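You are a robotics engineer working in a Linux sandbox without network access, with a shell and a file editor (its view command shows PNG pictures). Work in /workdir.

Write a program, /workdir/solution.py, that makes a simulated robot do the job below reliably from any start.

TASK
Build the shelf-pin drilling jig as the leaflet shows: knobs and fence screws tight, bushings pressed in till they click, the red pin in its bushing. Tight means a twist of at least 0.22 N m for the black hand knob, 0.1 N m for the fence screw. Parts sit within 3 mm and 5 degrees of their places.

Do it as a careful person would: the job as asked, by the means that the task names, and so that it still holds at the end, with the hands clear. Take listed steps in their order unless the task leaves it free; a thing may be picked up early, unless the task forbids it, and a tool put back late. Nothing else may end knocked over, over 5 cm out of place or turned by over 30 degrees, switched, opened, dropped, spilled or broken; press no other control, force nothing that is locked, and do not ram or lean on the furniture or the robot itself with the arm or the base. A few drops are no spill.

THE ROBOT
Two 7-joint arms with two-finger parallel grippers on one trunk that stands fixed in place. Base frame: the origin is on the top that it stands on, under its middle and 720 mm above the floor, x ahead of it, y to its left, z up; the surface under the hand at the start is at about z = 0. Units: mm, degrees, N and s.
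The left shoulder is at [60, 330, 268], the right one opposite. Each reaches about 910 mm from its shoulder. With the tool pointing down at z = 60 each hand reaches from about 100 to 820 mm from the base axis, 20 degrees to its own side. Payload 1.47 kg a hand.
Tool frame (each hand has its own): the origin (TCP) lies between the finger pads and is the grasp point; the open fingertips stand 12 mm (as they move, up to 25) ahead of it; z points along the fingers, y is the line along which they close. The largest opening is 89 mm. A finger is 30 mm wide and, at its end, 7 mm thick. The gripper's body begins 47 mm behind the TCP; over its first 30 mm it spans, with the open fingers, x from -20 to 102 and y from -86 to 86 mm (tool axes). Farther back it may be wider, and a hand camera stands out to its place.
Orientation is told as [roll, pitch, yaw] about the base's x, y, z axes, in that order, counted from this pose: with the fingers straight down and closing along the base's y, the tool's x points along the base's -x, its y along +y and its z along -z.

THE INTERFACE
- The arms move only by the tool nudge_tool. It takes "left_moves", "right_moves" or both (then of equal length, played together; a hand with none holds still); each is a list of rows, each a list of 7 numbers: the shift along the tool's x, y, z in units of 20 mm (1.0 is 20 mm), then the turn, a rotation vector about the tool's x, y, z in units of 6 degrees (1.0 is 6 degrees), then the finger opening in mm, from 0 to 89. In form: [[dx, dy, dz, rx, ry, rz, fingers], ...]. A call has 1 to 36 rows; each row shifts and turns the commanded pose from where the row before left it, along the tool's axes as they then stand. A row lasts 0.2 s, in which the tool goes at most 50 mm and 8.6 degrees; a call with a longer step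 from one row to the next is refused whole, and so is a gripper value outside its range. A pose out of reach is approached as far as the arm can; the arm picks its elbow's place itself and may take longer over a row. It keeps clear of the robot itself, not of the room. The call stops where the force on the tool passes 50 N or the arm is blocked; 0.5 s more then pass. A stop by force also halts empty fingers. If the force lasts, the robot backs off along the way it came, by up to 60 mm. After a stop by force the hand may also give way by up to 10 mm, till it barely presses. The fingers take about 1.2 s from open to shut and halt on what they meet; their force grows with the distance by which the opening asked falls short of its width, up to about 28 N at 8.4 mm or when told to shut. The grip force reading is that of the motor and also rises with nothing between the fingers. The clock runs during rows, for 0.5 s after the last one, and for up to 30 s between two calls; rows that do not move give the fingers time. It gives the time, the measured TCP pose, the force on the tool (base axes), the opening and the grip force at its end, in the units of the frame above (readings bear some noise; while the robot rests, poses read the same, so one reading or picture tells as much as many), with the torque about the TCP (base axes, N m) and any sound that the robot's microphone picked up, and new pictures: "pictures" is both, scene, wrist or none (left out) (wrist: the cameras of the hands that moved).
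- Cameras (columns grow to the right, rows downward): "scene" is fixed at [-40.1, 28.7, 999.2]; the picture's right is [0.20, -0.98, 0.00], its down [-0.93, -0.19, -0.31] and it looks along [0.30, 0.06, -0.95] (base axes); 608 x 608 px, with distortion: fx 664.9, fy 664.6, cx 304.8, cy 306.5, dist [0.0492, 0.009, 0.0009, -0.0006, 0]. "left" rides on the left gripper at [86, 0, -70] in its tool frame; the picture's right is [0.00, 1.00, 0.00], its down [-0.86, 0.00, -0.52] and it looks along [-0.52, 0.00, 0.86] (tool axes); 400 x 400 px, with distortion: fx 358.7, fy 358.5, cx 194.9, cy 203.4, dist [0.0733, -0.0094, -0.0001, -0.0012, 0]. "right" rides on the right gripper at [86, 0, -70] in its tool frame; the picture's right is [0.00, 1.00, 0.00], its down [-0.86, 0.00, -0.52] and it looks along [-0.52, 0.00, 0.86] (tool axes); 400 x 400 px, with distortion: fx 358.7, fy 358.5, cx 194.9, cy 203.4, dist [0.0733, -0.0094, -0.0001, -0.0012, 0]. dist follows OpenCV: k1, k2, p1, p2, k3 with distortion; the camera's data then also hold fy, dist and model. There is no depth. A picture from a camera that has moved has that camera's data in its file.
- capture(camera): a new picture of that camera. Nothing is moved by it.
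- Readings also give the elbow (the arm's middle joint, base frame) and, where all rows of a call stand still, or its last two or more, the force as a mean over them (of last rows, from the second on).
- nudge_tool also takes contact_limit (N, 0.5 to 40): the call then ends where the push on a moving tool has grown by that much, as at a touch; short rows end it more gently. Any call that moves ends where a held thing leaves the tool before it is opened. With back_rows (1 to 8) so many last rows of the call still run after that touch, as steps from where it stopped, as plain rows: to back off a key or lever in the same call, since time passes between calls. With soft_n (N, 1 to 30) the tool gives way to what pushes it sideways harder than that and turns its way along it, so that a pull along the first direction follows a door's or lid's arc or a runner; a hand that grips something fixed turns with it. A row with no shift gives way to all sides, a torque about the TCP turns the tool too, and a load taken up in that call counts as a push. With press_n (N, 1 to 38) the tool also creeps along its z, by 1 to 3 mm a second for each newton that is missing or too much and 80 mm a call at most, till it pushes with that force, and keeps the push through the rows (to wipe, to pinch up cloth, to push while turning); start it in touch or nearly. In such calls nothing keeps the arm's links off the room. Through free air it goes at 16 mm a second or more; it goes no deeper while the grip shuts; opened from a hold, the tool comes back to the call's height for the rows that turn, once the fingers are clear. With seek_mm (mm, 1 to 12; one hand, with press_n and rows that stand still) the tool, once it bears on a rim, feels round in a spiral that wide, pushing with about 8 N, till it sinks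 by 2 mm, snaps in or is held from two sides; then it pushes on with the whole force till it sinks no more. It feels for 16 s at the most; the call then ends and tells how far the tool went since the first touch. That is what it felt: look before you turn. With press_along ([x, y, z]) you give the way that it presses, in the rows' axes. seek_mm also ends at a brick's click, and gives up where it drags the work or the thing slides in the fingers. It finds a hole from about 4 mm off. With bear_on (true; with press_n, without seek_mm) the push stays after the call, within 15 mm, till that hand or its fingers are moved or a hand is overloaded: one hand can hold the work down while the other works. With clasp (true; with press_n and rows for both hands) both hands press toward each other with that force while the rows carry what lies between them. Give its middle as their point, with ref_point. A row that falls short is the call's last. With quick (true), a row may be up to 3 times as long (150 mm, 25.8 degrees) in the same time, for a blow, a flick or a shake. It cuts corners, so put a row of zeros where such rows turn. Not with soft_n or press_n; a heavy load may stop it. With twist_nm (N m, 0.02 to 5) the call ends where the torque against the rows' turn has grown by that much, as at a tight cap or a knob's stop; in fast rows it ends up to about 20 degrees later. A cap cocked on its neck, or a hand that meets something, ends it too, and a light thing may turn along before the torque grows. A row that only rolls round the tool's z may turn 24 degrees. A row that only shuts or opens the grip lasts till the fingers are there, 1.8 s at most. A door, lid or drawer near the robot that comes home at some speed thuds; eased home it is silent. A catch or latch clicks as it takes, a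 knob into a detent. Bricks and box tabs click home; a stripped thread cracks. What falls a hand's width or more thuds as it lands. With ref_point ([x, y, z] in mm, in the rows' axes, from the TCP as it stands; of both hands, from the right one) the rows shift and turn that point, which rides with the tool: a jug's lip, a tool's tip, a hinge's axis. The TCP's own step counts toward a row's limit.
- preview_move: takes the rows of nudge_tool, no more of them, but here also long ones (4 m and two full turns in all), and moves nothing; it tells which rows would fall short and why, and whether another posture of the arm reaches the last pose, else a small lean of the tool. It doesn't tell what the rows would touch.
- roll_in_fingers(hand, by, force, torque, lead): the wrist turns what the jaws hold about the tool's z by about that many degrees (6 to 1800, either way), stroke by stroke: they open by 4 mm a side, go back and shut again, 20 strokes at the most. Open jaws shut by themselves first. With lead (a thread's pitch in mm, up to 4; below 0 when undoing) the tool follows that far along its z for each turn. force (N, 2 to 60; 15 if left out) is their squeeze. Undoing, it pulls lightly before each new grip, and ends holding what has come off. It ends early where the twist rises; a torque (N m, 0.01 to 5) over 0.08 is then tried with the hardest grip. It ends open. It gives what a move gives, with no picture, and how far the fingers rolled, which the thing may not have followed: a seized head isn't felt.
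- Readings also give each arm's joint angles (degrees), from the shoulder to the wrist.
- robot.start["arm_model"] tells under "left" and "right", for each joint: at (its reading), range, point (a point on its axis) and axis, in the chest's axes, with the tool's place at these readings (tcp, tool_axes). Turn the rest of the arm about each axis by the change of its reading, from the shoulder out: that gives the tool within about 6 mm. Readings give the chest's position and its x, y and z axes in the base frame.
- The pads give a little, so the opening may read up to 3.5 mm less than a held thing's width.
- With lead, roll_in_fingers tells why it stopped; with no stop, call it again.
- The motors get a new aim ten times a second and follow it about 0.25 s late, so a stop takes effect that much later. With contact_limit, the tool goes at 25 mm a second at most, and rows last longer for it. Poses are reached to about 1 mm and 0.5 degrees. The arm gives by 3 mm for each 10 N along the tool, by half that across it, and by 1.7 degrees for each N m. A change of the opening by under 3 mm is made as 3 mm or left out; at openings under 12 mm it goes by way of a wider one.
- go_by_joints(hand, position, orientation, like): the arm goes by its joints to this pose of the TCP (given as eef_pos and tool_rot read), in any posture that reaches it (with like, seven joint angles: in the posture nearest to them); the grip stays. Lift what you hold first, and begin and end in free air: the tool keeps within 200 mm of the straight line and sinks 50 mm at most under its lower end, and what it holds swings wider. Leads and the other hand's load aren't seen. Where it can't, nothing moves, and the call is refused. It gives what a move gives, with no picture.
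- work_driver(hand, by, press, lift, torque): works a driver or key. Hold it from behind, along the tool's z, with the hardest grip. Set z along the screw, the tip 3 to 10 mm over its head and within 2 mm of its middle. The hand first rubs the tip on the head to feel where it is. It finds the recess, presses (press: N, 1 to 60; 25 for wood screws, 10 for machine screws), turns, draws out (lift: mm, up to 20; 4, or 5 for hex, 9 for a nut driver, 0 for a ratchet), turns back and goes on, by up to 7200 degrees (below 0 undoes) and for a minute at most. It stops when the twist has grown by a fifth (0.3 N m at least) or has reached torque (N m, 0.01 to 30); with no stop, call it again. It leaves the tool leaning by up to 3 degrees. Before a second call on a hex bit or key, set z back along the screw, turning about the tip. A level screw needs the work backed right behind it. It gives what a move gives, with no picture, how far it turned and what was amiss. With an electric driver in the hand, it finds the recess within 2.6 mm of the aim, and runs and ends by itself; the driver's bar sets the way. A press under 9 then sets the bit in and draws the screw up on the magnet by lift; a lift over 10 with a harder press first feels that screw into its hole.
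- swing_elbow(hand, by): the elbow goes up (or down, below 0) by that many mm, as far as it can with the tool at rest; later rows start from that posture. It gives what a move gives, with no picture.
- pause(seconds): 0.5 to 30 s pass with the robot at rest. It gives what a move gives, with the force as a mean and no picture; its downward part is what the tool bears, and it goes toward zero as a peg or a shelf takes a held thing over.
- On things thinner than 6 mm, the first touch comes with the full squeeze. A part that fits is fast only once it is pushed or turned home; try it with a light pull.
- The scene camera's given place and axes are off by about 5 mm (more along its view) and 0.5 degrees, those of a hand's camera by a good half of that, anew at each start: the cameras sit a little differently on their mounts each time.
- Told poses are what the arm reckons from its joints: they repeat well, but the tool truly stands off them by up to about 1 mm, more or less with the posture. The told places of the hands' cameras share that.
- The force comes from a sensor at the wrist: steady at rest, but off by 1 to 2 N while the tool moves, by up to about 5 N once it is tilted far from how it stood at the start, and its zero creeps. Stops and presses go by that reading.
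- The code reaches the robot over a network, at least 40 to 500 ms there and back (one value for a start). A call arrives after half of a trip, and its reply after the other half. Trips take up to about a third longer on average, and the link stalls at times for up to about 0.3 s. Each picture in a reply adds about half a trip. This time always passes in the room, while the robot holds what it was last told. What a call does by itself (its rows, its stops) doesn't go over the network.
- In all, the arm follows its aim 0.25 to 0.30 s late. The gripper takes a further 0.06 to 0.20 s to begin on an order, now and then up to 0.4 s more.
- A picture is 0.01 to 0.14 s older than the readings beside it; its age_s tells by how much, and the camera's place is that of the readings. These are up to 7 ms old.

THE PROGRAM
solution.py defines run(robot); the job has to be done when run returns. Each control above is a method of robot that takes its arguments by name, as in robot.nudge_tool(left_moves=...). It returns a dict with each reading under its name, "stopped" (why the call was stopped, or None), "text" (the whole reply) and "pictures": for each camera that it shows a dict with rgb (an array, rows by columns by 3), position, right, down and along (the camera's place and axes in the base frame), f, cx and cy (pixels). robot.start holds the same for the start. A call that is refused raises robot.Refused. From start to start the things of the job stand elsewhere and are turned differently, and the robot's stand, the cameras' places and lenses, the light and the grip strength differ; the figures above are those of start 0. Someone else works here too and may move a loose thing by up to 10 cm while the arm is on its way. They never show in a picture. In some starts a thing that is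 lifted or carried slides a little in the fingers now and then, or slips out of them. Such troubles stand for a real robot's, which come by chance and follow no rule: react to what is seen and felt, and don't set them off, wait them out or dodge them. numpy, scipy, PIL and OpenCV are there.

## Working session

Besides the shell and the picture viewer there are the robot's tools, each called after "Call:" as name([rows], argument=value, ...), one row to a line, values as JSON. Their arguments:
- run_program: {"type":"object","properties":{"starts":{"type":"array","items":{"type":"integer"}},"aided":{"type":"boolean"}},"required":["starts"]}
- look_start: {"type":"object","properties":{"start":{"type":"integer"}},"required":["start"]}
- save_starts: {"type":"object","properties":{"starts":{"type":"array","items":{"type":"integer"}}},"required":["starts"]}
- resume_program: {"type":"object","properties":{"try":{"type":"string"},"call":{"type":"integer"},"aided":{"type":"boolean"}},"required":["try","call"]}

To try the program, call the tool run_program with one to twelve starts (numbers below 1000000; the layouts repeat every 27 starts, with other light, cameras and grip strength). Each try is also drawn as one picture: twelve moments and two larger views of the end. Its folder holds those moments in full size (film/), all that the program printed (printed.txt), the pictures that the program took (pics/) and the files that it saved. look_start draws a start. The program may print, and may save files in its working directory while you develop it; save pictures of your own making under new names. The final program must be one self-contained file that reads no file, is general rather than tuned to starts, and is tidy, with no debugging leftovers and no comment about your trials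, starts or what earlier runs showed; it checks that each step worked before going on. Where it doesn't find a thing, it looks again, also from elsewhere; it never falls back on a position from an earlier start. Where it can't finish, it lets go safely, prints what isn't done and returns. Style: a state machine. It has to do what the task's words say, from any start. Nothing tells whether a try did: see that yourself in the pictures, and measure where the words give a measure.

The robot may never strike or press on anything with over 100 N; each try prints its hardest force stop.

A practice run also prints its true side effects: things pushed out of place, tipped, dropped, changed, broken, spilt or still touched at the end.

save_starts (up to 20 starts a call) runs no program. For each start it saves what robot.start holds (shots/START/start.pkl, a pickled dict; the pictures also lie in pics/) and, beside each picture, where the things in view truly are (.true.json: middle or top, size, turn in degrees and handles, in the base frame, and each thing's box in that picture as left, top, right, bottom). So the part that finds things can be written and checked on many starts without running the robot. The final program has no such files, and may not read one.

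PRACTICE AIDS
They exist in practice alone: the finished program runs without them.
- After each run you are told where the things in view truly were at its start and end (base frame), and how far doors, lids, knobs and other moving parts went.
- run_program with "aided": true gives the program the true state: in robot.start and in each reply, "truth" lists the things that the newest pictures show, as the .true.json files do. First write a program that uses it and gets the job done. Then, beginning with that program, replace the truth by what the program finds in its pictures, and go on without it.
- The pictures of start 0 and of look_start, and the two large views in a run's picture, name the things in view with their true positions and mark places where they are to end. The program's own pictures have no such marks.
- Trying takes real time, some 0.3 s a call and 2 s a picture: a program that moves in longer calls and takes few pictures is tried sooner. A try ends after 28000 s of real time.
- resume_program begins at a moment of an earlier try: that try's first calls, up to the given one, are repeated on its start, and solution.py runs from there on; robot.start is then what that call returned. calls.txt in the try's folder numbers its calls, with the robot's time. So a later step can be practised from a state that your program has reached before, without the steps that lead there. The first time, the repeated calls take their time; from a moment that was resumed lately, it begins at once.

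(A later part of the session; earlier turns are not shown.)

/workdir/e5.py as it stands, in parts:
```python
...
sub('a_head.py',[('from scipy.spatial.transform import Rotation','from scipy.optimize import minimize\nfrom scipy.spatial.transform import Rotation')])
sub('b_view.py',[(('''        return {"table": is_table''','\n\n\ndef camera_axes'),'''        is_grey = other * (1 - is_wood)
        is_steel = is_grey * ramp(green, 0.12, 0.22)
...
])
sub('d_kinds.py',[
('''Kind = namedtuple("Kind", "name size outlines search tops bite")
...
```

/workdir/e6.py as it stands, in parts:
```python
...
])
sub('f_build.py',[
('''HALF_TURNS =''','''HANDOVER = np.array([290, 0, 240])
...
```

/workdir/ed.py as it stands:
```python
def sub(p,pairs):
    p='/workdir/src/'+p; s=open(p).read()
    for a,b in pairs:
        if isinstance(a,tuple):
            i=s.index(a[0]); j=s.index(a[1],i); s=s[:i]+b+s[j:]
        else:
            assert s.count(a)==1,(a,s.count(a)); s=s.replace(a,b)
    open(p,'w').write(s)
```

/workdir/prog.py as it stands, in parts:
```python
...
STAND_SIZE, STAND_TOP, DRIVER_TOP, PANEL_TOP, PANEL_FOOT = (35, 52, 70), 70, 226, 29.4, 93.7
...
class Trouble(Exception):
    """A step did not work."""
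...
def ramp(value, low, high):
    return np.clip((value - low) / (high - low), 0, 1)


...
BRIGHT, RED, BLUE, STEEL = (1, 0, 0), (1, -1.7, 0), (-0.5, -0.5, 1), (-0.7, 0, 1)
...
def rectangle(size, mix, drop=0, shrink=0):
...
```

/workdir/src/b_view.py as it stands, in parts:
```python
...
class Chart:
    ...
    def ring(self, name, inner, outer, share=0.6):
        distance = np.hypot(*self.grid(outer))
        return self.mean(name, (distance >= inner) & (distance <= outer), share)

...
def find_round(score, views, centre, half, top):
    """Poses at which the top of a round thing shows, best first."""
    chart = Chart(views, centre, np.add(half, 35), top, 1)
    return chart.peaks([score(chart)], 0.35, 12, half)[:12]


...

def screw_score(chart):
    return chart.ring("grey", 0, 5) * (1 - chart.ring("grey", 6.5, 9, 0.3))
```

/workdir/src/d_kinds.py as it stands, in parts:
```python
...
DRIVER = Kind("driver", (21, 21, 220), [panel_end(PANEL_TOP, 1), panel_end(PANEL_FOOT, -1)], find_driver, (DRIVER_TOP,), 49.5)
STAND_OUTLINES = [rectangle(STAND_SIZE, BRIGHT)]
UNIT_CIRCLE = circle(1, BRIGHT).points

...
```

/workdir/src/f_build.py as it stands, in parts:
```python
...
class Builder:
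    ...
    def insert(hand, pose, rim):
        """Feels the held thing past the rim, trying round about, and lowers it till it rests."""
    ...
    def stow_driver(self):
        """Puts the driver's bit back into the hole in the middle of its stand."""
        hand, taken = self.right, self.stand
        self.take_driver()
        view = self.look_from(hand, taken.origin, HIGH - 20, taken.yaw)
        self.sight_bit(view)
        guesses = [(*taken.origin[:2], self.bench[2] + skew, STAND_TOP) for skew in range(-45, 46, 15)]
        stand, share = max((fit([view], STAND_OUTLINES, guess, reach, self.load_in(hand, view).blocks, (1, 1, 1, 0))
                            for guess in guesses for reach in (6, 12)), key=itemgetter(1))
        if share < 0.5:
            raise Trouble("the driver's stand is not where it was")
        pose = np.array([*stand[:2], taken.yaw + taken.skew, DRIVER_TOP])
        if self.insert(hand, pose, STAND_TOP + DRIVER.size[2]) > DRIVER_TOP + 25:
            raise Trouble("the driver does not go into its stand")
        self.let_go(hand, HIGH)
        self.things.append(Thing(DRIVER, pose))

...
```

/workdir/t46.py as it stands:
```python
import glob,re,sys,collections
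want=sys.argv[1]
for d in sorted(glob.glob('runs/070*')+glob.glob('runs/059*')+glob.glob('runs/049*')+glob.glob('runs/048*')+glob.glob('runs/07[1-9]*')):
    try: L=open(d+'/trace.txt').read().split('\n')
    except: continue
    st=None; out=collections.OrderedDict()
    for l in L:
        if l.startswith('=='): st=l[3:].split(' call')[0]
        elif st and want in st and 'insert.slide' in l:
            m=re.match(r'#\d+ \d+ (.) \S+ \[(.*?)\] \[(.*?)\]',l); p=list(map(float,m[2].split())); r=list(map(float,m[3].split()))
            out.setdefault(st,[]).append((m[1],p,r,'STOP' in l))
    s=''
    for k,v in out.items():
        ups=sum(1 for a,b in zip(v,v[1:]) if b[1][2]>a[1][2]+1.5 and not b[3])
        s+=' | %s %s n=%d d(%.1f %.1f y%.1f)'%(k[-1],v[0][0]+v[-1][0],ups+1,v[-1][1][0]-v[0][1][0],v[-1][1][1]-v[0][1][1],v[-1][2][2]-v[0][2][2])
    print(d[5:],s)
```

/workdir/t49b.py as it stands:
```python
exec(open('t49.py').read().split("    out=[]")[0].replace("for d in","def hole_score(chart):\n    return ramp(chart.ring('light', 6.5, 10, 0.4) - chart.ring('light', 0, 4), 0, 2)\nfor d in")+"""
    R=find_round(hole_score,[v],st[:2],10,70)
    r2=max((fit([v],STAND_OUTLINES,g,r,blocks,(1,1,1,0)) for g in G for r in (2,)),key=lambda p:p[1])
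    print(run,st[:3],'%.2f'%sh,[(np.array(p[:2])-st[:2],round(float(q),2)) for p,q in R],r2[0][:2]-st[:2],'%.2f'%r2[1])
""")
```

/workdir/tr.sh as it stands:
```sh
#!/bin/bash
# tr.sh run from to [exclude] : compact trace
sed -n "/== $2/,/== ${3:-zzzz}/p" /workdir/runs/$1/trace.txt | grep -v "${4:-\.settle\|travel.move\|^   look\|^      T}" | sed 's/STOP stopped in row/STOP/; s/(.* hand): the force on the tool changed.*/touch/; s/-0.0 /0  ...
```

```bash
cd /workdir; sed -i 's/R=find_round(hole_score,\[v\],st\[:2\],10,70)/R=find_round(hole_score,[v],o[:2],20,70)/; s/,r2\[0\]\[:2\]-st\[:2\],.%.2f.%r2\[1\]//' t49b.py; python t49b.py | sed 's/array//g' | cut -c1-130; python - <<'EOF'
from ed import sub
sub('b_view.py',[("def screw_score(chart):",'''def hole_score(chart):
    return ramp(chart.ring("light", 6.5, 10, 0.4) - chart.ring("light", 0, 4), 0, 2)


def screw_score(chart):''')])
sub('d_kinds.py',[("STAND_OUTLINES = [rectangle(STAND_SIZE, BRIGHT)]\n","")])
sub('f_build.py',[(("        guesses = [(*taken.origin[:2], self.bench[2] + skew","        if self.insert(hand, pose, STAND_TOP"),
'''        found = find_round(hole_score, [view], taken.origin[:2], 20, STAND_TOP)
        if not found:
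            raise Trouble("the driver's stand is not where it was")
        pose = np.array([*found[0][0][:2], taken.yaw + taken.skew, DRIVER_TOP])
''')])
EOF
python t46.py "start knob" | grep "070\|059"; python t46.py "fit washer" | grep "070\|059";  python t46.py "fit spacer" | grep "070\|059"
```

```text
059_start247 [ 353.6 -251.9    0. ] 0.88 [(([0.8, 0.1]), 0.87)]
059_start290 [ 403.4 -202.2    0.6] 1.00 [(([ 0.4, -0.6]), 0.84)]
059_start292 [ 405.7 -201.4    0.3] 1.00 [(([ 1. , -0.2]), 0.89)]
059_start293 [ 406.1 -202.6    0.1] 1.00 [(([ 0.8, -0.3]), 0.81)]
059_start294 [ 404.5 -203.2   -0. ] 1.00 [(([ 0.8, -0.2]), 0.85)]
059_start295 [ 403.9 -202.7   -0.1] 1.00 [(([-0.3, -0.3]), 0.77)]
059_start296 [ 405.6 -202.5    0.1] 1.00 [(([ 0.4, -0.2]), 0.78)]
070_start400 [ 405.9 -201.5    0.1] 1.00 [(([0.4, 0.2]), 0.83)]
070_start401 [ 405.2 -201.6    0.2] 1.00 [(([ 0.8, -0.4]), 0.94)]
070_start402 [ 405.  -197.4    0.3] 0.93 [(([ 0.3, -5.6]), 0.8)]
070_start403 [ 405.5 -200.7    0. ] 1.00 [(([ 1.1, -0.1]), 0.79)]
070_start404 [ 405.6 -202.1    0. ] 1.00 [(([-0. , -0.2]), 0.88)]
070_start405 [ 404.6 -200.9   -0.2] 1.00 [(([ 1. , -0.1]), 0.9)]
070_start406 [ 406.  -202.8   -0.1] 0.98 [(([ 0.2, -0.3]), 0.73)]
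070_start407 [ 404.9 -202.6   -0.2] 1.00 [(([ 0.4, -0.1]), 0.84)]
070_start408 [ 405.5 -202.1   -0.1] 1.00 [(([0.8, 0.3]), 0.87)]
070_start409 [ 354.1 -251.4    0.3] 0.93 [(([ 0.7, -0.3]), 0.89)]
070_start410 [ 405.2 -202.7    0. ] 1.00 [(([ 0.9, -0.7]), 0.75)]
070_start411 [ 406.2 -201.6    0.4] 1.00 [(([ 0.9, -0.6]), 0.72)]
059_start247  | 1 ll n=1 d(-0.2 0.2 y0.0) | 2 ll n=1 d(0.2 0.3 y0.0)
059_start290  | 1 ll n=1 d(-0.1 -0.1 y0.0) | 2 ll n=4 d(-1.3 1.3 y0.3)
059_start291  | 1 ll n=1 d(0.6 0.2 y0.0) | 2 ll n=4 d(-2.0 0.0 y0.0)
059_start292  | 1 ll n=9 d(-0.8 2.0 y-0.1) | 2 ll n=1 d(-0.2 -0.1 y0.0)
059_start293  | 1 ll n=3 d(0.9 1.6 y0.1) | 2 ll n=1 d(0.0 0.2 y0.1)
059_start294  | 1 ll n=1 d(-0.4 0.0 y0.0) | 2 ll n=1 d(0.3 0.1 y0.1)
059_start295  | 1 ll n=1 d(0.0 -0.3 y0.0) | 2 ll n=1 d(0.3 -0.1 y0.0)
059_start296  | 1 ll n=4 d(-1.9 -0.1 y0.0) | 2 ll n=1 d(0.2 0.0 y0.0)
070_start400  | 1 ll n=14 d(-0.3 3.8 y0.0) | 2 ll n=1 d(0.3 -0.4 y0.0)
070_start401  | 1 ll n=1 d(0.1 -0.1 y0.0) | 2 ll n=1 d(-0.3 0.3 y0.0)
070_start402  | 1 ll n=1 d(0.4 -0.2 y-0.1) | 2 ll n=1 d(0.0 -0.2 y0.0)
070_start403  | 1 ll n=1 d(0.0 -0.3 y0.0) | 2 ll n=1 d(0.2 -0.2 y0.0)
070_start404  | 1 ll n=1 d(0.9 -0.1 y0.0) | 2 ll n=1 d(-0.1 -0.1 y0.0)
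070_start405  | 1 ll n=1 d(-0.1 0.0 y0.0) | 2 ll n=1 d(0.1 0.0 y0.1)
070_start406  | 1 ll n=1 d(-0.3 -0.4 y0.0) | 2 ll n=1 d(0.2 0.2 y0.0)
070_start407  | 1 ll n=1 d(0.0 0.1 y0.0) | 2 ll n=1 d(0.4 0.0 y0.0)
070_start408  | 1 ll n=1 d(-0.1 -0.1 y0.0) | 2 ll n=1 d(0.0 -0.2 y0.0)
070_start409  | 1 ll n=1 d(0.4 0.0 y0.0) | 2 ll n=1 d(-0.2 0.3 y0.0)
070_start410  | 1 ll n=1 d(-0.3 0.1 y0.0) | 2 ll n=1 d(0.3 -0.3 y0.0)
070_start411  | 1 ll n=3 d(0.8 1.2 y0.0) | 2 ll n=1 d(0.4 -0.4 y0.0)
059_start247  | 1 ll n=1 d(-0.1 -0.2 y0.0) | 2 ll n=1 d(0.2 -0.5 y-0.1)
059_start290  | 1 rr n=1 d(0.4 0.5 y0.0) | 2 rr n=5 d(-0.3 -0.4 y0.0)
059_start291  | 1 rr n=1 d(0.5 0.8 y0.0) | 2 rr n=1 d(-0.3 0.7 y0.0)
059_start292  | 1 rr n=5 d(-0.9 0.1 y0.0) | 2 rr n=1 d(-0.2 0.8 y0.0)
059_start293  | 1 rr n=1 d(0.6 0.8 y0.0) | 2 rr n=1 d(0.1 0.4 y0.0)
059_start294  | 1 rr n=1 d(0.1 0.0 y0.0) | 2 rr n=1 d(-0.2 0.4 y0.0)
059_start295  | 1 rr n=1 d(0.4 -0.8 y0.0) | 2 rr n=1 d(-0.5 0.5 y0.0)
059_start296  | 1 rr n=1 d(0.0 0.2 y0.0) | 2 rr n=1 d(-0.8 0.4 y0.0)
070_start400  | 1 rr n=1 d(0.2 0.3 y0.0) | 2 rr n=5 d(-1.0 -1.0 y0.0)
070_start401  | 1 rr n=1 d(0.3 0.2 y0.0) | 2 rr n=1 d(0.3 0.2 y0.1)
070_start402  | 1 rr n=1 d(-0.3 0.3 y-0.1) | 2 rr n=1 d(0.2 0.8 y0.0)
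070_start403  | 1 rr n=1 d(0.5 0.6 y0.0) | 2 rr n=1 d(0.1 0.3 y0.0)
070_start404  | 1 rr n=1 d(0.4 0.6 y0.0) | 2 rr n=5 d(-0.5 -0.9 y-0.1)
070_start405  | 1 rr n=1 d(0.3 0.5 y0.0) | 2 rr n=1 d(0.1 0.8 y-0.1)
070_start406  | 1 rr n=1 d(0.7 0.1 y0.1) | 2 rr n=5 d(-1.4 -1.2 y0.1)
070_start407  | 1 rr n=1 d(0.7 0.1 y0.0) | 2 rr n=1 d(0.2 0.2 y0.0)
070_start408  | 1 rr n=1 d(0.1 -0.5 y0.0) | 2 rr n=1 d(0.1 0.3 y0.1)
070_start409  | 1 ll n=1 d(-0.7 -0.4 y0.0) | 2 ll n=14 d(-0.1 0.7 y0.1)
070_start410  | 1 rr n=5 d(-0.3 -1.0 y0.0) | 2 rr n=1 d(-0.3 1.0 y0.0)
070_start411  | 1 rr n=1 d(0.3 0.1 y0.0) | 2 rr n=1 d(0.7 0.6 y0.0)
059_start247  | 1 ll n=3 d(0.0 1.1 y0.2) | 2 ll n=3 d(0.2 0.5 y-0.3)
059_start290  | 1 ll n=1 d(0.1 0.7 y0.0) | 2 ll n=1 d(0.5 0.4 y0.0)
059_start291  | 1 ll n=1 d(0.0 -0.5 y0.0) | 2 ll n=1 d(0.2 0.0 y0.0)
059_start292  | 1 ll n=3 d(0.6 0.5 y-0.2) | 2 ll n=3 d(-0.8 0.9 y0.0)
059_start293  | 1 ll n=3 d(0.7 0.8 y0.1) | 2 ll n=4 d(-1.7 0.9 y0.0)
059_start294  | 1 ll n=3 d(0.1 1.2 y-0.1) | 2 ll n=1 d(0.1 0.2 y0.0)
059_start295  | 1 ll n=3 d(0.0 1.6 y0.0) | 2 ll n=1 d(0.0 0.1 y0.0)
059_start296  | 1 ll n=1 d(-0.1 -0.4 y0.0) | 2 ll n=1 d(0.4 -0.5 y0.0)
070_start400  | 1 ll n=1 d(-0.2 0.2 y0.0) | 2 ll n=1 d(0.4 0.0 y0.0)
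070_start401  | 1 ll n=1 d(0.6 0.1 y0.4) | 2 ll n=1 d(0.6 -0.4 y0.0)
070_start402  | 1 lr n=2 d(0.3 -1.5 y-0.3) | 2 ll n=1 d(-0.2 0.0 y0.0)
070_start403  | 1 ll n=1 d(0.1 0.2 y0.0) | 2 ll n=4 d(-0.9 1.1 y-0.5)
070_start404  | 1 ll n=1 d(0.3 -0.6 y0.0) | 2 ll n=1 d(0.0 -0.3 y0.0)
070_start405  | 1 ll n=3 d(0.5 1.2 y0.0) | 2 ll n=3 d(0.3 0.5 y0.0)
070_start406  | 1 ll n=1 d(-0.1 -0.1 y0.0) | 2 ll n=1 d(0.3 -0.3 y0.0)
070_start407  | 1 ll n=1 d(0.0 0.3 y0.1) | 2 ll n=1 d(0.4 0.0 y0.0)
070_start408  | 1 ll n=1 d(0.4 -0.3 y0.0) | 2 ll n=1 d(0.5 -0.3 y0.0)
070_start409  | 1 ll n=1 d(0.0 -0.3 y0.0) | 2 ll n=3 d(-0.4 1.7 y0.3)
070_start410  | 1 ll n=1 d(0.1 -0.2 y0.0) | 2 ll n=1 d(0.5 -0.2 y0.0)
070_start411  | 1 ll n=1 d(-0.3 -0.6 y0.0) | 2 ll n=1 d(0.4 0.4 y0.0)
```

```bash
cd /workdir; X='\.settle\|travel.move\|^   look\|^      T\|settle.move\|take_posture\|fit sight_jig\|find \(screw\|driver\|pin\|washer\|knob\|bushing\|base\)'
W=135 ./tr.sh 070_start406 "fit fence 1" "set screw 1" "$X" | sed 's/J\[[^]]*\]//; s/ in row//' | cut -c1-120 | head -16; echo; W=135 ./tr.sh 070_start402 "fit spacer 1" "fit spacer 2" "$X" | sed 's/J\[[^]]*\]//; s/ in row//' | cut -c1-120 | head -48
```

```text
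== fit fence 1 call 763 t 1307.2
   fit fence/examine_board [104, 105] [439.79 33.57 -3.62 20.00] d [-0.54 -0.87 -0.02] 0.96
   fit shows_holes [104, 105] [439.79 33.56 -3.62 20.00] d [-0.00 -0.02 0.00] 0.86
#774 1327 l pinch.slide [439.3 33.7 44.9] y-93.7 F[-1.0 -0.3 0.6] w 30.8   STOP 7 touch
#775 1328 l pinch.slide [439.6 33.8 44.9] y-93.7 w 30.8   STOP 4 touch
!! fit fence 1 Trouble('the fingers do not get round the fence')
#776 1330 l free_hands.grip [439.6 33.8 44.8] y-93.7 w 40.7   
#777 1333 l free_hands.slide [438.6 33.9 159.9] y-93.7 w 40.7   
   find fence [110, 111] [459.0 102.1 -3.9 20.0] 1.00*0.54 [233.6 -16.5 0.2 20.0] 0.84*0.44
   find fence [107, 108, 109, 110, 111, 112, 113, 114, 115, 116, 117, 118, 119, 120] [500.7 -118.6 -0.9 20.0] 0.56*0.67 
== fit fence 1 call 809 t 1387.9
   fit fence/examine_board [122, 123] [458.79 101.43 -3.90 20.00] d [-0.21 -0.65 0.01] 0.95
   fit shows_holes [122, 123] [458.74 101.24 -3.90 20.00] d [-0.05 -0.19 0.00] 0.88
   fit shows_holes [122, 123] [458.74 101.24 -3.90 20.00] d [-0.05 -0.19 0.00] 0.88
#822 1421 l pinch.slide [458.8 101.5 33.0] y-94.0 w 30.8   
#823 1422 l pinch.grip [458.6 101.4 33.2] y-94.0 F[-1.2 -0.2 0.3] w 20.0   

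== fit spacer 1 call 68 t 166.4
   find spacer [28, 29] [369.4 236.5 0 20.0] 0.70*1.00
#78 199 l pinch.slide [369.3 236.7 30.5] y-60.2 w 38.9   
#79 201 l pinch.grip [369.6 237.6 30.6] y-60.2 w 28.1   
#80 203 l lift.slide [369.2 237.1 56.3] y-60.2 w 28.1   
   fit held [30] [249.83 -66.38 -29.32 150.43] d [0.69 0.01 0.00] 0.76
   fit held [30] [249.77 -66.39 -29.32 150.43] d [0.63 0.01 0.00] 0.79
   fit held [30] [251.93 -66.37 -29.32 141.67] d [2.79 0.02 0.00] 0.28
#88 220 l insert.slide [247.3 -63.2 98.4] y-90.0 w 28.1   
#89 224 l insert.slide [247.7 -64.3 62.4] y-90.0 F[-0.7 0 2.1] w 7.7   STOP 15 touch
!! fit spacer 1 Trouble('the spacer has slipped from the fingers')
#90 225 l free_hands.grip [247.7 -63.1 62.3] y-90.0 w 17.3   
#91 228 l free_hands.slide [247.4 -64.0 159.4] y-90.0 w 17.3   
   find guide bar [35, 36] [382.5 39.8 -3.7 18.0] 0.83*0.87
   find fence [35, 36] [441.1 68.3 -3.6 20.0] 1.00*0.70 [476.7 28.7 0.7 20.0] 0.56*0.69 [223.5 18.2 -0.2 20.0] 0.64*0.32
   find spacer [32, 33, 34, 35, 36] [423.3 224.7 0 20.0] 0.79*0.97
   find spacer [32, 33, 34, 35, 36, 37, 38, 39, 40, 41, 42, 43, 44, 45] [423.3 224.7 0 20.0] 0.79*0.97
   fallen spacer  [245.5 -61.1 32.0] head -10 tilt 90 q 0.70
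== fit spacer 1 call 124 t 293.3
   find spacer [46, 47, 48, 49] [424.8 224.6 0 20.0] 0.74*0.92
   find spacer [50, 51] [424.5 224.7 0 20.0] 0.84*1.00
#144 351 l pinch.slide [424.6 225.3 30.6] y-90.1 w 39.1   
#145 353 l pinch.grip [424.5 225.4 30.7] y-90.1 w 0   
!! fit spacer 1 Trouble('the fingers missed the spacer')
#146 354 l free_hands.grip [424.5 225.4 30.7] y-90.1 w 10.1   
#147 358 l free_hands.slide [424.7 225.4 159.8] y-90.1 w 10.1   
   find guide bar [56, 57] [382.1 39.2 -3.7 18.0] 0.80*0.87
   find fence [56, 57] [440.7 67.6 -3.6 20.0] 1.00*0.64 [476.3 32.8 1.0 20.0] 0.53*0.63 [223.0 17.7 -0.2 20.0] 0.69*0.32
   find spacer [53, 54, 55, 56, 57] [445.9 279.2 0 20.0] 0.76*0.93 [239.4 -84.1 0 20.0] 0.45*0.66
   find spacer [53, 54, 55, 56, 57, 58, 59, 60, 61, 62, 63, 64, 65, 66] [445.9 279.2 0 20.0] 0.76*0.94
   fallen spacer  [244.9 -68.1 32.0] head 158 tilt 90 q 0.77
== fit spacer 1 call 180 t 421.6
   find spacer [67, 68, 69, 70] [247.3 -65.9 0 38.0] 0.50*0.76
   find spacer [71, 72] [247.5 -66.4 0 38.0] 0.49*0.80
#197 475 r pinch.slide [248.0 -65.0 49.0] y-89.8 w 39.1   
#198 477 r pinch.grip [248.0 -65.1 48.9] y-89.8 w 27.1   
#199 479 r lift.slide [247.7 -65.9 73.9] y-89.8 w 27.1   
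   fit held [73] [245.52 -64.89 -0.49 149.20] d [0.57 -0.00 0.00] 0.73
   fit held [73] [245.52 -64.89 -0.49 149.20] d [0.57 -0.00 0.00] 0.76
   fit held [73] [244.72 -64.89 -0.49 141.97] d [-0.23 0.00 0.00] 0.13
#206 492 r insert.slide [247.1 -64.6 98.8] y-90.3 w 27.1   
#207 497 r insert.slide [247.6 -64.7 48.7] y-90.3 w 27.1   STOP 19 touch
#208 499 r let_go.grip [247.7 -64.7 48.7] y-90.3 w 36.5   
#209 500 r let_go.slide [246.8 -64.4 69.4] y-90.3 w 36.5   
#210 502 r let_go.slide [246.9 -65.2 160.4] y-90.3 w 36.5   
   fit spacer/is_seen_on [74] [247.85 -65.40 0.24 38.00] d [0.54 0.55 0.00] 0.66
== fit spacer 2 call 212 t 503.4
```

```bash
cd /workdir; ls; wc -l src/*.py; cat build.sh
```

```text
build.sh
cal1.pkl
camlib.py
corpus.py
corpus1.pkl
cview.py
dbg.py
dev.py
drop.txt
drop2.txt
e1.py
e2.py
e3.py
e4.py
e5.py
e6.py
ed.py
exp1.py
fr.sh
kin.py
last.sh
lg.sh
lib0.py
lib1.py
m1.png
m2.png
mont.py
montr.py
pic.sh
pics
prog.py
put.txt
rec.sh
res.py
runs
shots
solution.py
src
src_bak_0210
src_bak_0940
src_bak_1200
src_bak_1340
src_bak_1545
start0
survey.py
t1.py
t10.py
t11.py
t12.py
t13.py
t14.py
t15.py
t16.py
t2.py
t20.py
t21.py
t22.py
t23.py
t24.py
t25.py
t26.py
t27.py
t28.py
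t29.py
t3.py
t30.py
t31.py
t32.py
t33.py
t34.py
t35.py
t36.py
t37.py
t38.py
t39.py
t4.py
t40.py
t41.py
t42.py
t43.py
t44.py
t45.py
t46.py
t47.py
t48.py
t49.py
t49b.py
t5.py
t6.py
t7.py
t8.py
t9.py
tr.sh
vis.py
x1.py
x2.py
x3.py
x4.py
x5.py
   115 src/a_head.py
   239 src/b_view.py
   109 src/c_edges.py
   182 src/d_kinds.py
   250 src/e_hand.py
  1021 src/f_build.py
  1916 total
#!/bin/bash
cd /workdir; cat src/a_head.py src/b_view.py src/c_edges.py src/d_kinds.py src/e_hand.py src/f_build.py > prog.py
if [ "$1" = final ]; then cp prog.py solution.py; else cat prog.py dev.py > solution.py; fi
python -m pyflakes prog.py 2>/dev/null; python -c "import prog"
```

```bash
cd /workdir; cat src/a_head.py src/b_view.py src/c_edges.py
```

```text
"""Builds the shelf-pin drilling jig with two arms, their wrist cameras and their sense of touch.

Lengths are in mm, angles in degrees. A pose is (x, y, heading, height of the top). A thing's own y
runs along its length; on the jig, x points from the guide bar to the fence and y to the pin's end.
"""
from collections import namedtuple
from contextlib import suppress
from copy import copy
from functools import cached_property, partial
from operator import itemgetter

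import cv2
import numpy as np
from scipy.ndimage import gaussian_filter1d, maximum_filter
from scipy.optimize import minimize
from scipy.spatial.transform import Rotation

# The measures of the kit, on the jig and on the trays.
BAR_X, FENCE_X = -22, 25
STUD_YS, SCREW_YS, BUSHING_YS = (-125, 125), (70, -70), (-80, -48, -16, 16, 48, 80)
BASE_TOP, STUD_TOP, SPACER_TOP, BAR_TOP, WASHER_TOP, KNOB_TOP = 18, 74, 38, 56, 58, 80.5
BUSHING_TOP, PIN_TOP, FENCE_TOP, LOOSE_SCREW_TOP, SCREW_TOP = 65, 82, 34, 44, 38.3
PEGS, PEG_RADIUS, PEG_TOP = [(-26, 30), (-26, -30)], 7, 30
STAND_SIZE, STAND_TOP, DRIVER_TOP, PANEL_TOP, PANEL_FOOT = (35, 52, 70), 70, 226, 29.4, 93.7
LEAFLET_HALF, LEAFLET_LENGTH, LEAFLET_LEAN = 210, 300, 26
LOBE, THREAD_PITCH, KNOB_TWIST = 360 / 7, 1.25, 0.34


class Trouble(Exception):
    """A step did not work."""


class OutOfReach(Trouble):
    """An arm fell short of its aim."""


def turn(angle, axis="z"):
    return Rotation.from_euler(axis, angle, degrees=True).as_matrix()


def spot(pose, x, y):
    """Where the point (x, y) of a thing with this pose lies."""
    return np.asarray(pose[:2], float) + turn(pose[2])[:2, :2] @ (x, y)


def apart(one, other):
    """The level distance between two places or poses."""
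    return np.hypot(one[0] - other[0], one[1] - other[1])


def bearing(start, end):
    return np.degrees(np.arctan2(end[1] - start[1], end[0] - start[0]))


def wrap(angle, period):
    return (angle + period / 2) % period - period / 2


def ramp(value, low, high):
    return np.clip((value - low) / (high - low), 0, 1)


def robust_solve(matrix, values, prior, scale):
    """Least squares that ignores outliers; gives the solution and what it leaves unexplained."""
    weights = np.ones(len(values))
    for width in (4 * scale, 2 * scale, scale, scale, scale):
        weighted = matrix.T * weights
        solution = np.linalg.solve(weighted @ matrix + np.diag(prior), weighted @ values)
        rest = values - matrix @ solution
        weights = 1 / (1 + (rest / width) ** 2) ** 2
    return solution, rest


# ---------------------------------------------------------------- the space that things take up

Block = namedtuple("Block", "origin axes low high")


def box(pose, size):
    """The block of a thing with this half width, half length and height."""
    return Block(np.array([pose[0], pose[1], pose[3]]), turn(pose[2]), -np.array(size), np.array([*size[:2], 0]))


def post(place, top, radius, height):
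    """Blocks that make up an upright cylinder."""
    count = 3 if radius < 20 else 6
    size = radius * np.sin(np.pi / 2 / count), radius * np.cos(np.pi / 2 / count)
    return [box((*place[:2], heading, top), (*np.multiply(size, 1 + 0.7 / count ** 2), height))
            for heading in range(0, 180, 180 // count)]


def swollen(blocks, margin):
    return [block._replace(low=block.low - margin, high=block.high + margin) for block in blocks]


def corners(block, height):
    """The corners of the block's part above this height."""
    points = block.origin + np.stack(np.meshgrid(*zip(block.low, block.high)), -1).reshape(-1, 3) @ block.axes.T
    return points + np.maximum(0, height - points[:, 2:]) * block.axes[:, 2] / block.axes[2, 2]


def lattice(low, high, step):
    """Points that fill the box between two corners."""
    lines = [np.linspace(a, b, int(abs(b - a) / step) + 2) for a, b in zip(low, high)]
    return np.stack(np.meshgrid(*lines), -1).reshape(-1, 3)


def clearance(points, blocks):
    """The least distance from the points to the blocks, below zero where they reach in."""
    least = np.inf
    for origin, axes, low, high in blocks:
        local = (points - origin) @ axes
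        out = np.maximum(low - local, local - high)
        least = min(least, (np.linalg.norm(np.maximum(out, 0), axis=1) + np.minimum(out.max(1), 0)).min())
    return least
# ---------------------------------------------------------------- pictures

class View:
    """A wrist picture with the camera's pose, the tool's pose and what stands in front of the lens."""

    def __init__(self, picture, correction, tcp, tool, blocks):
        self.picture, self.tcp, self.tool, self.blocks = picture, tcp, tool, list(blocks)
        self.rgb = np.asarray(picture["rgb"], np.float32) / 255
        self.linear = self.rgb ** 2.2
        self.remount(correction)

    def remount(self, correction):
        """Shifts and turns the told camera pose, in the camera's own axes."""
        told = camera_axes(self.picture)
        self.eye = np.array(self.picture["position"], float) + told @ correction[:3]
        self.axes = told @ Rotation.from_rotvec(correction[3:]).as_matrix()

    def pixels(self, points):
        lens = self.picture
        ahead = (points - self.eye) @ self.axes
        x, y = (np.clip(ahead[..., k] / np.maximum(ahead[..., 2], 1), -1.5, 1.5) for k in (0, 1))
        k1, k2, p1, p2, k3 = lens.get("dist", [0] * 5)
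        r2 = x * x + y * y
        radial = 1 + r2 * (k1 + r2 * (k2 + r2 * k3))
        u = lens["f"] * (x * radial + 2 * p1 * x * y + p2 * (r2 + 2 * x * x)) + lens["cx"]
        v = lens.get("fy", lens["f"]) * (y * radial + p1 * (r2 + 2 * y * y) + 2 * p2 * x * y) + lens["cy"]
        return u.astype(np.float32), v.astype(np.float32)

    def sample(self, image, points):
        """The image's values at a two-dimensional array of points in space."""
        return cv2.remap(image, *self.pixels(points), cv2.INTER_CUBIC, borderMode=cv2.BORDER_REPLICATE)

    def frames(self, u, v):
        rows, columns = self.rgb.shape[:2]
        return (u > 4) & (v > 4) & (u < columns - 5) & (v < rows - 5)

    def sees(self, points, blocks=()):
        """Which points lie in the picture with nothing known in front of them."""
        clear = self.frames(*self.pixels(points))
        for origin, axes, low, high in (*self.blocks, *blocks):
            start, ray = (self.eye - origin) @ axes, (points - self.eye) @ axes + 1e-9
            first, second = (low - start) / ray, (high - start) / ray
            enter, leave = np.minimum(first, second).max(-1), np.maximum(first, second).min(-1)
            clear &= ~((enter < leave) & (enter > 0) & (enter < 0.98))
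        return clear

    @cached_property
    def colours(self):
        """For each pixel, how much it looks like each of the colours of the job."""
        red, green, blue = cv2.split(cv2.GaussianBlur(self.rgb, (0, 0), 0.7))

        def lead(one, other):
            return (one - other) / (one + other + 0.04)

        is_blue = ramp(lead(blue, green), 0.06, 0.14) * ramp(lead(blue, red), 0.15, 0.3)
        is_table = ramp(lead(green, red), 0.03, 0.08) * ramp(lead(green, blue), -0.08, -0.02)
        is_red = ramp(lead(red, green), 0.15, 0.26)
        is_wood = ramp(lead(red, blue), 0.05, 0.12) * (1 - is_table)
        other = (1 - is_table) * (1 - is_blue) * (1 - is_red)
        is_grey = other * (1 - is_wood)
        warmth = lead(red, blue) - np.average(lead(red, blue), weights=is_table + 1e-6)
        is_steel = other * ramp(warmth, 0.16, 0.09) * ramp(green, 0.12, 0.22)
        is_brass = ramp(warmth, 0.38, 0.46) * (1 - is_red)
        return {"table": is_table, "not table": 1 - is_table, "blue": is_blue, "red": is_red, "other": other,
                "wood": is_wood * (1 - is_red), "grey": is_grey, "steel": is_steel, "red or steel": is_red + is_steel,
                "brass": is_brass, "dark or brass": is_grey * ramp(green, 0.6, 0.45) + is_brass,
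                "orange": ramp(lead(red, blue), 0.33, 0.45) * ramp(lead(red, green), 0.1, 0.16),
                "ruddy": ramp(lead(red, green), 0.125, 0.19), "light": np.log(red + green + 0.1)}

    def since(self, earlier, darker):
        """This view with its colours blanked out wherever it is neither lighter nor darker than one from the same place."""
        rays = np.array([(x, y, 1) for x in (-0.4, 0.4) for y in (-0.4, 0.4)]) @ self.axes.T
        marks = self.eye + rays * (BASE_TOP / 2 - self.eye[2]) / rays[:, 2:]
        warp = cv2.getPerspectiveTransform(*(np.stack(view.pixels(marks), -1) for view in (earlier, self)))
        aligned = cv2.warpPerspective(earlier.rgb, warp, self.rgb.shape[1::-1], borderMode=cv2.BORDER_REPLICATE)
        old, new = (np.log(cv2.GaussianBlur(rgb, (0, 0), 0.7) + 0.05) for rgb in (aligned, self.rgb))
        new, near = new - np.median(new - old), np.ones((5, 5))
        is_new = ramp(np.maximum(darker * (cv2.erode(old, near) - new), new - cv2.dilate(old, near)).max(2), 0.04, 0.12)
        changes = copy(self)
        changes.colours = {name: colour * is_new for name, colour in self.colours.items()}
        return changes


def camera_axes(picture):
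    axes = np.array([picture["right"], picture["down"], picture["along"]], float).T
    return Rotation.from_matrix(axes).as_matrix()


# ---------------------------------------------------------------- finding things by their colours

class Chart:
    """Views laid onto one level plane, in which shapes are looked for; blocks that rise above it are left blank."""

    def __init__(self, views, centre, half, height, step, blocks=()):
        half = np.broadcast_to(half, 2)
        self.xs, self.ys = (centre[k] + np.arange(-half[k], half[k] + step / 2, step) for k in (0, 1))
        self.points = np.stack(np.broadcast_arrays(self.xs[:, None], self.ys, float(height)), -1)
        self.step, self.views, self.maps = step, views, {}
        self.pixels, self.seen = [view.pixels(self.points) for view in views], []
        for view, pixels in zip(views, self.pixels):
            solids = [corners(block, height) for block in (*view.blocks, *blocks) if corners(block, 0)[:, 2].max() > height]
            self.seen.append(view.frames(*pixels) * (1 - self.silhouette(view.eye, solids)))
        self.count = sum(self.seen)

    def colour(self, name):
        """One map of this colour for each view, blank where the view sees nothing."""
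        if name not in self.maps:
            self.maps[name] = [seen * cv2.remap(view.colours[name], *pixels, cv2.INTER_CUBIC)
                               for view, pixels, seen in zip(self.views, self.pixels, self.seen)]
        return self.maps[name]

    def grid(self, radius, heading=0):
        """The x and y, in axes of this heading, of the cells round a point."""
        ruler = np.arange(-(radius // self.step), radius // self.step + 1) * self.step
        return np.einsum("ji,jkl->ikl", turn(heading)[:2, :2], np.meshgrid(ruler, ruler, indexing="ij"))

    def mean(self, name, shape, share=0.6):
        """A colour's mean over the shape laid at each point; NaN where too little of it is seen."""
        kernel = shape.astype(np.float32) / shape.sum()
        total, count, seen = (cv2.filter2D(image, -1, kernel, borderType=cv2.BORDER_CONSTANT)
                              for image in (sum(self.colour(name)), self.count, np.sign(self.count)))
        return np.where(seen > share, total / np.maximum(count, 1e-3), np.nan)

    def ring(self, name, inner, outer, share=0.6):
        distance = np.hypot(*self.grid(outer))
        return self.mean(name, (distance >= inner) & (distance <= outer), share)

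    def silhouette(self, eye, solids):
        """The cells that convex solids, each given by points, hide from this eye."""
        cells = np.zeros(self.points.shape[:2], np.float32)
        for points in solids:
            rays = points - eye
            spots = eye[:2] + rays[:, :2] * (self.points[0, 0, 2] - eye[2]) / rays[:, 2:].clip(max=-10) - self.points[0, 0, :2]
            hull = cv2.convexHull(np.round(16 * spots[:, ::-1] / self.step).astype(np.int32))
            cv2.fillConvexPoly(cells, hull, 1, cv2.LINE_8, 4)
        return cells

    def contrast(self, name, inner, outer):
        """How much more of a colour shows on the solids that `inner` gives for an eye than on the rest of the outer."""
        sums = np.zeros((2, 2))
        for view, seen, colour in zip(self.views, self.seen, self.colour(name)):
            sums += [(np.vdot(cells, colour), np.vdot(cells, seen))
                     for cells in (self.silhouette(view.eye, inner(view.eye)), self.silhouette(view.eye, outer))]
        inside, rim = sums[0], sums[1] - sums[0]
        return inside[0] / (inside[1] + 20) - (rim[0] + 20) / (rim[1] + 20)

    def peaks(self, scores, floor, spacing, half, headings=(0,)):
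        """The poses near the middle at which the scores, one for each heading, peak, and those scores."""
        scores = np.nan_to_num(scores, nan=-1)
        score, middle = scores.max(0), (self.xs.mean(), self.ys.mean())
        rows, columns = np.nonzero((score == maximum_filter(score, int(2 * spacing / self.step) | 1)) & (score > floor))
        found = []
        for row, column in sorted(zip(rows, columns), key=lambda cell: -score[cell]):
            x, y, top = self.points[row, column]
            if np.all(np.abs(np.subtract((x, y), middle)) <= half) and all(apart((x, y), o) > spacing for o, _ in found):
                found.append(((x, y, headings[scores[:, row, column].argmax()], top), min(1, score[row, column])))
        return found


def find_board(size, colour, views, centre, half, top):
    """Poses at which a rectangle of this colour lies by itself, best first."""
    chart = Chart(views, centre, np.add(half, size[1] + 20), top, 3)
    headings, scores = np.arange(-45, 46, 3), []
    for heading in headings:
        across, along = (abs(ruler) - extent for ruler, extent in zip(chart.grid(np.hypot(*size[:2]) + 20, heading), size))
        inside, rim = (across < 0) & (along < 0), (np.maximum(across, along) > -8)
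        beside = np.minimum(1, chart.mean(colour, (across > 1) & (across < 14) & (along < 0), 0.3))
        beyond = np.nan_to_num(chart.mean(colour, (along > 1) & (along < 14) & (across < 0), 0.2), nan=0.5)
        body = np.minimum(chart.mean(colour, inside), chart.mean(colour, inside & rim, 0.4))
        scores.append(body * (1 - beside) ** 1.5 * (1 - 0.4 * beyond))
    return chart.peaks(scores, 0.25, 25, half, headings)[:5]


def find_round(score, views, centre, half, top):
    """Poses at which the top of a round thing shows, best first."""
    chart = Chart(views, centre, np.add(half, 35), top, 1)
    return chart.peaks([score(chart)], 0.35, 12, half)[:12]


def find_driver(views, centre, half, top):
    """Poses at which a cross lies on top of an upright orange body."""
    chart, *lower = (Chart(views, centre, np.add(half, 35), top - depth, 1.5) for depth in (0, 30, 60))
    contrast = chart.ring("light", 9, 15) - chart.ring("light", 0, 4.5)
    cross = 0.9 * ramp(contrast, 0.0, 0.15) + 0.1 * ramp(contrast, 0.15, 1)
    body = ramp(sum(level.ring("orange", 10, 20, 0.3) for level in lower), 0.3, 0.9)
    face = chart.ring("wood", 9, 17) + chart.ring("red", 9, 17)
    free = ramp(chart.ring("table", 28, 34, 0.3) + chart.ring("grey", 28, 34, 0.3), 0.0, 0.3)
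    return [((x, y, heading, top), score) for (x, y, _, _), score in chart.peaks([cross * body * face * free], 0.3, 12, half)[:3]
            for heading in range(-60, 61, 12)]


def find_leaflet(views, centre, half):
    """The block of the leaflet, which leans back from the line where it meets the table."""
    chart = Chart(views, centre, np.add(half, (90, LEAFLET_HALF + 40)), 0, 4)
    headings, scores = np.arange(-30, 31, 3), []
    for heading in headings:
        back, along = chart.grid(LEAFLET_HALF + 40, heading)
        beyond = abs(along) - LEAFLET_HALF
        paper = np.min([chart.mean("other", (back > 0) & (back < 60) & (abs(along - middle) < 70), 0.3)
                        for middle in (-140, 0, 140)], 0)
        before = chart.mean("table", (back < 0) & (back > -10) & (beyond < 0), 0.4)
        beside = chart.mean("table", (back > 0) & (back < 20) & (beyond > 0) & (beyond < 30), 0.2)
        scores.append(paper ** 2 * before * (1 + np.nan_to_num(beside, nan=0.5)) / 2)
    return [Block(np.array([x, y, 0]), turn(heading) @ turn(LEAFLET_LEAN, "y"),
                  np.array([0, -LEAFLET_HALF - 8, -40]), np.array([250, LEAFLET_HALF + 8, LEAFLET_LENGTH]))
            for (x, y, heading, _), _ in chart.peaks(scores, 0.2, 40, half, headings)[:1]]


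def spacer_score(chart):
    hole = ramp(chart.ring("light", 6, 12) - chart.ring("light", 0, 3), 0.0, 0.3)
    return chart.ring("blue", 6, 13) * (1 - chart.ring("blue", 22, 30, 0.3)) * (0.5 + 0.5 * hole)


def washer_score(chart):
    return chart.ring("grey", 6, 10) * (1 - chart.ring("grey", 14, 18, 0.3))


def knob_score(chart):
    brass = chart.ring("light", 4.5, 7)
    star = ramp(brass - chart.ring("light", 9, 13), 0.08, 0.4) * ramp(chart.ring("grey", 9, 13), 0.1, 0.7)
    bore = ramp(brass - chart.ring("light", 0, 3), 0.1, 0.5)
    return star * bore * ramp(chart.ring("table", 20, 30, 0.3), 0.1, 0.3)


def bushing_score(chart):
    bore = ramp(chart.ring("light", 4.5, 8) - chart.ring("light", 0, 2.5), 0.05, 0.4)
    return chart.ring("grey", 4, 8) * (1 - chart.ring("grey", 11, 14, 0.3)) * bore


def pin_score(chart):
    return chart.ring("red", 5, 8.5) * (1 - chart.ring("red", 10.5, 13, 0.3)) * 1.3


def hole_score(chart):
    return ramp(chart.ring("light", 6.5, 10, 0.4) - chart.ring("light", 0, 4), 0, 2)


def screw_score(chart):
    return chart.ring("grey", 0, 5) * (1 - chart.ring("grey", 6.5, 9, 0.3))


# ---------------------------------------------------------------- measuring things by their edges

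# An outline lies in a thing's own axes, heights counted from its top. Its mix of red, green and blue
# falls along its normals. Where it faces the camera, the edge that shows lies lower by `drop`.
Outline = namedtuple("Outline", "points normals mix drop")
BRIGHT, RED, BLUE, STEEL = (1, 0, 0), (1, -1.7, 0), (-0.5, -0.5, 1), (-0.7, 0, 1)
HIDDEN = np.nan


def circle(radius, mix, drop=0, centre=(0, 0, 0), tilt=0):
    """A round outline; with a radius below zero, that of a hole."""
    angles = np.linspace(0, 2 * np.pi, max(16, int(4 * abs(radius))), endpoint=False)
    normals = np.c_[np.cos(angles), np.sin(angles), 0 * angles]
    normals = Rotation.from_euler("y", tilt, degrees=True).apply(normals)
    return Outline(centre + radius * normals, normals, mix, drop)


def rectangle(size, mix, drop=0, shrink=0):
    points, normals = [], []
    for axis, sign in ((0, 1), (0, -1), (1, 1), (1, -1)):
        normal, half = sign * np.eye(3)[axis], size[1 - axis]
        for along in np.linspace(3 - half, half - 3, max(8, int(half / 2))):
            points.append(normal * (size[axis] - shrink) + along * np.eye(3)[1 - axis])
            normals.append(normal)
    return Outline(np.array(points), np.array(normals), mix, drop)


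def panel_end(depth, way):
    """The upper (way 1) or the lower (way -1) end of the black panel on the driver's side."""
    points = [(x, 21, -depth) for x in range(-10, 11, 2)] + [(x, 21, -depth - way * z) for x in (-13, 13) for z in range(3, 16, 3)]
    normals = [(0, way, 0)] * 11 + [(1, 0, 0)] * 5 + [(-1, 0, 0)] * 5
    return Outline(np.array(points, float), np.array(normals, float), BRIGHT, 0)


def edge_offsets(view, mix, points, normals, reach):
    """How far along each normal the mix falls most steeply; NaN where there is no clear edge."""
    steps = np.arange(-reach - 0.4, reach + 0.5, 0.2)
    lines = points[:, None] + steps[:, None] * normals[:, None]
    sideways = np.cross(normals, (0, 0, 0.5))[:, None]
    light = sum(view.sample(view.linear, lines + k * sideways) for k in (-1, 0, 1)) / 3
    fall = -gaussian_filter1d(light @ mix, 1.5, axis=1, order=1, mode="nearest") / 0.2
    rows, peak = np.arange(len(points)), fall[:, 2:-2].argmax(1) + 2
    before, most, after = (fall[rows, peak + k] for k in (-1, 0, 1))
    clear = (most >= np.maximum(before, after)) & (most > 0.05 * (light[rows, peak] @ np.abs(mix)) + 0.002)
    return np.where(clear, steps[peak] + 0.1 * (before - after) / np.minimum(before - 2 * most + after, -1e-9), np.nan)


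def edge_equations(view, outlines, pose, reach, blocks):
    """One row for each edge point in sight: how the pose and the camera's mount move it, and its offset."""
    origin, rows = np.array([pose[0], pose[1], pose[3]]), [np.zeros((0, 11))]
    coarse = max(1, np.linalg.norm(view.eye - origin) / 220)
    for points, normals, mix, drop in outlines:
        points, normals = origin + points @ turn(pose[2]).T, normals @ turn(pose[2]).T
        facing = ((view.eye - points) * normals).sum(1) > 0
        points[facing, 2] -= drop
        use = np.isfinite(points[:, 2])
        use[use] = view.sees(points[use], blocks)
        if use.any():
            points, normals = points[use], normals[use]
            rays = points - view.eye
            across = np.cross(np.cross(normals, (0, 0, 1)), rays)
            across /= (across * normals).sum(1, keepdims=True)
            rows.append(np.c_[across[:, :2], np.radians(np.cross(points - origin, across)[:, 2]), across[:, 2],
                              -across @ view.axes, -np.cross(rays, across) @ view.axes,
                              edge_offsets(view, np.array(mix, float), points, normals, reach * coarse)])
    return np.vstack(rows) / coarse


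def fit(views, outlines, pose, reach=4, blocks=(), free=(1, 1, 0, 0)):
    """Moves the pose till the outlines lie on the edges; also gives the share that does.

    It may be free to move across the first view, along it, in its heading and in its height.
    """
    pose, ways = np.array(pose, float), np.eye(4)
    ways[:2, :2] = views[0].tool[:2, 1::-1]
    for span in (reach, max(reach / 2, 1.5), 1.5, 1.0):
        rows = np.vstack([edge_equations(view, outlines, pose, span, blocks) for view in views])
        found = rows[np.isfinite(rows[:, -1])]
        if len(found) < 8:
            return pose, 0.0
        shift, rest = robust_solve(found[:, :4] @ (ways * free), found[:, -1], np.full(4, 0.05), span / 3)
        pose += ways @ shift
    return pose, np.sum(abs(rest) < 0.5) / len(rows)


def fit_held(view, outlines, pose, free):
    """Fits a held thing, which may have slid down in the fingers."""
    slides = (0, 4, 8) if free[3] else (0,)
    return max((fit([view], outlines, pose - (0, 0, 0, slide), 3, free=free) for slide in slides), key=itemgetter(1))


def fit_mount(views, things):
    """The correction of a camera's mount under which all views agree on where the things lie."""
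    correction, poses = np.zeros(6), np.array([pose for _, pose in things], float)
    for span in (8, 6, 4, 2, 1.2, 1.2):
        rows = []
        for view in views:
            view.remount(correction)
            for k, (outlines, _) in enumerate(things):
                own = edge_equations(view, outlines, poses[k], span, ())
                rows.append(np.c_[np.kron(np.eye(len(things))[k], own[:, :3]), own[:, 4:]])
        rows = np.vstack(rows)
        found = rows[np.isfinite(rows[:, -1])]
        shift, rest = robust_solve(found[:, :-1], found[:, -1], np.full(found.shape[1] - 1, 1e-3), span / 4)
        poses[:, :3] += shift[:-6].reshape(-1, 3)
        correction += shift[-6:]
    return correction, np.sum(abs(rest) < 0.5) / max(len(rows), 1)
```

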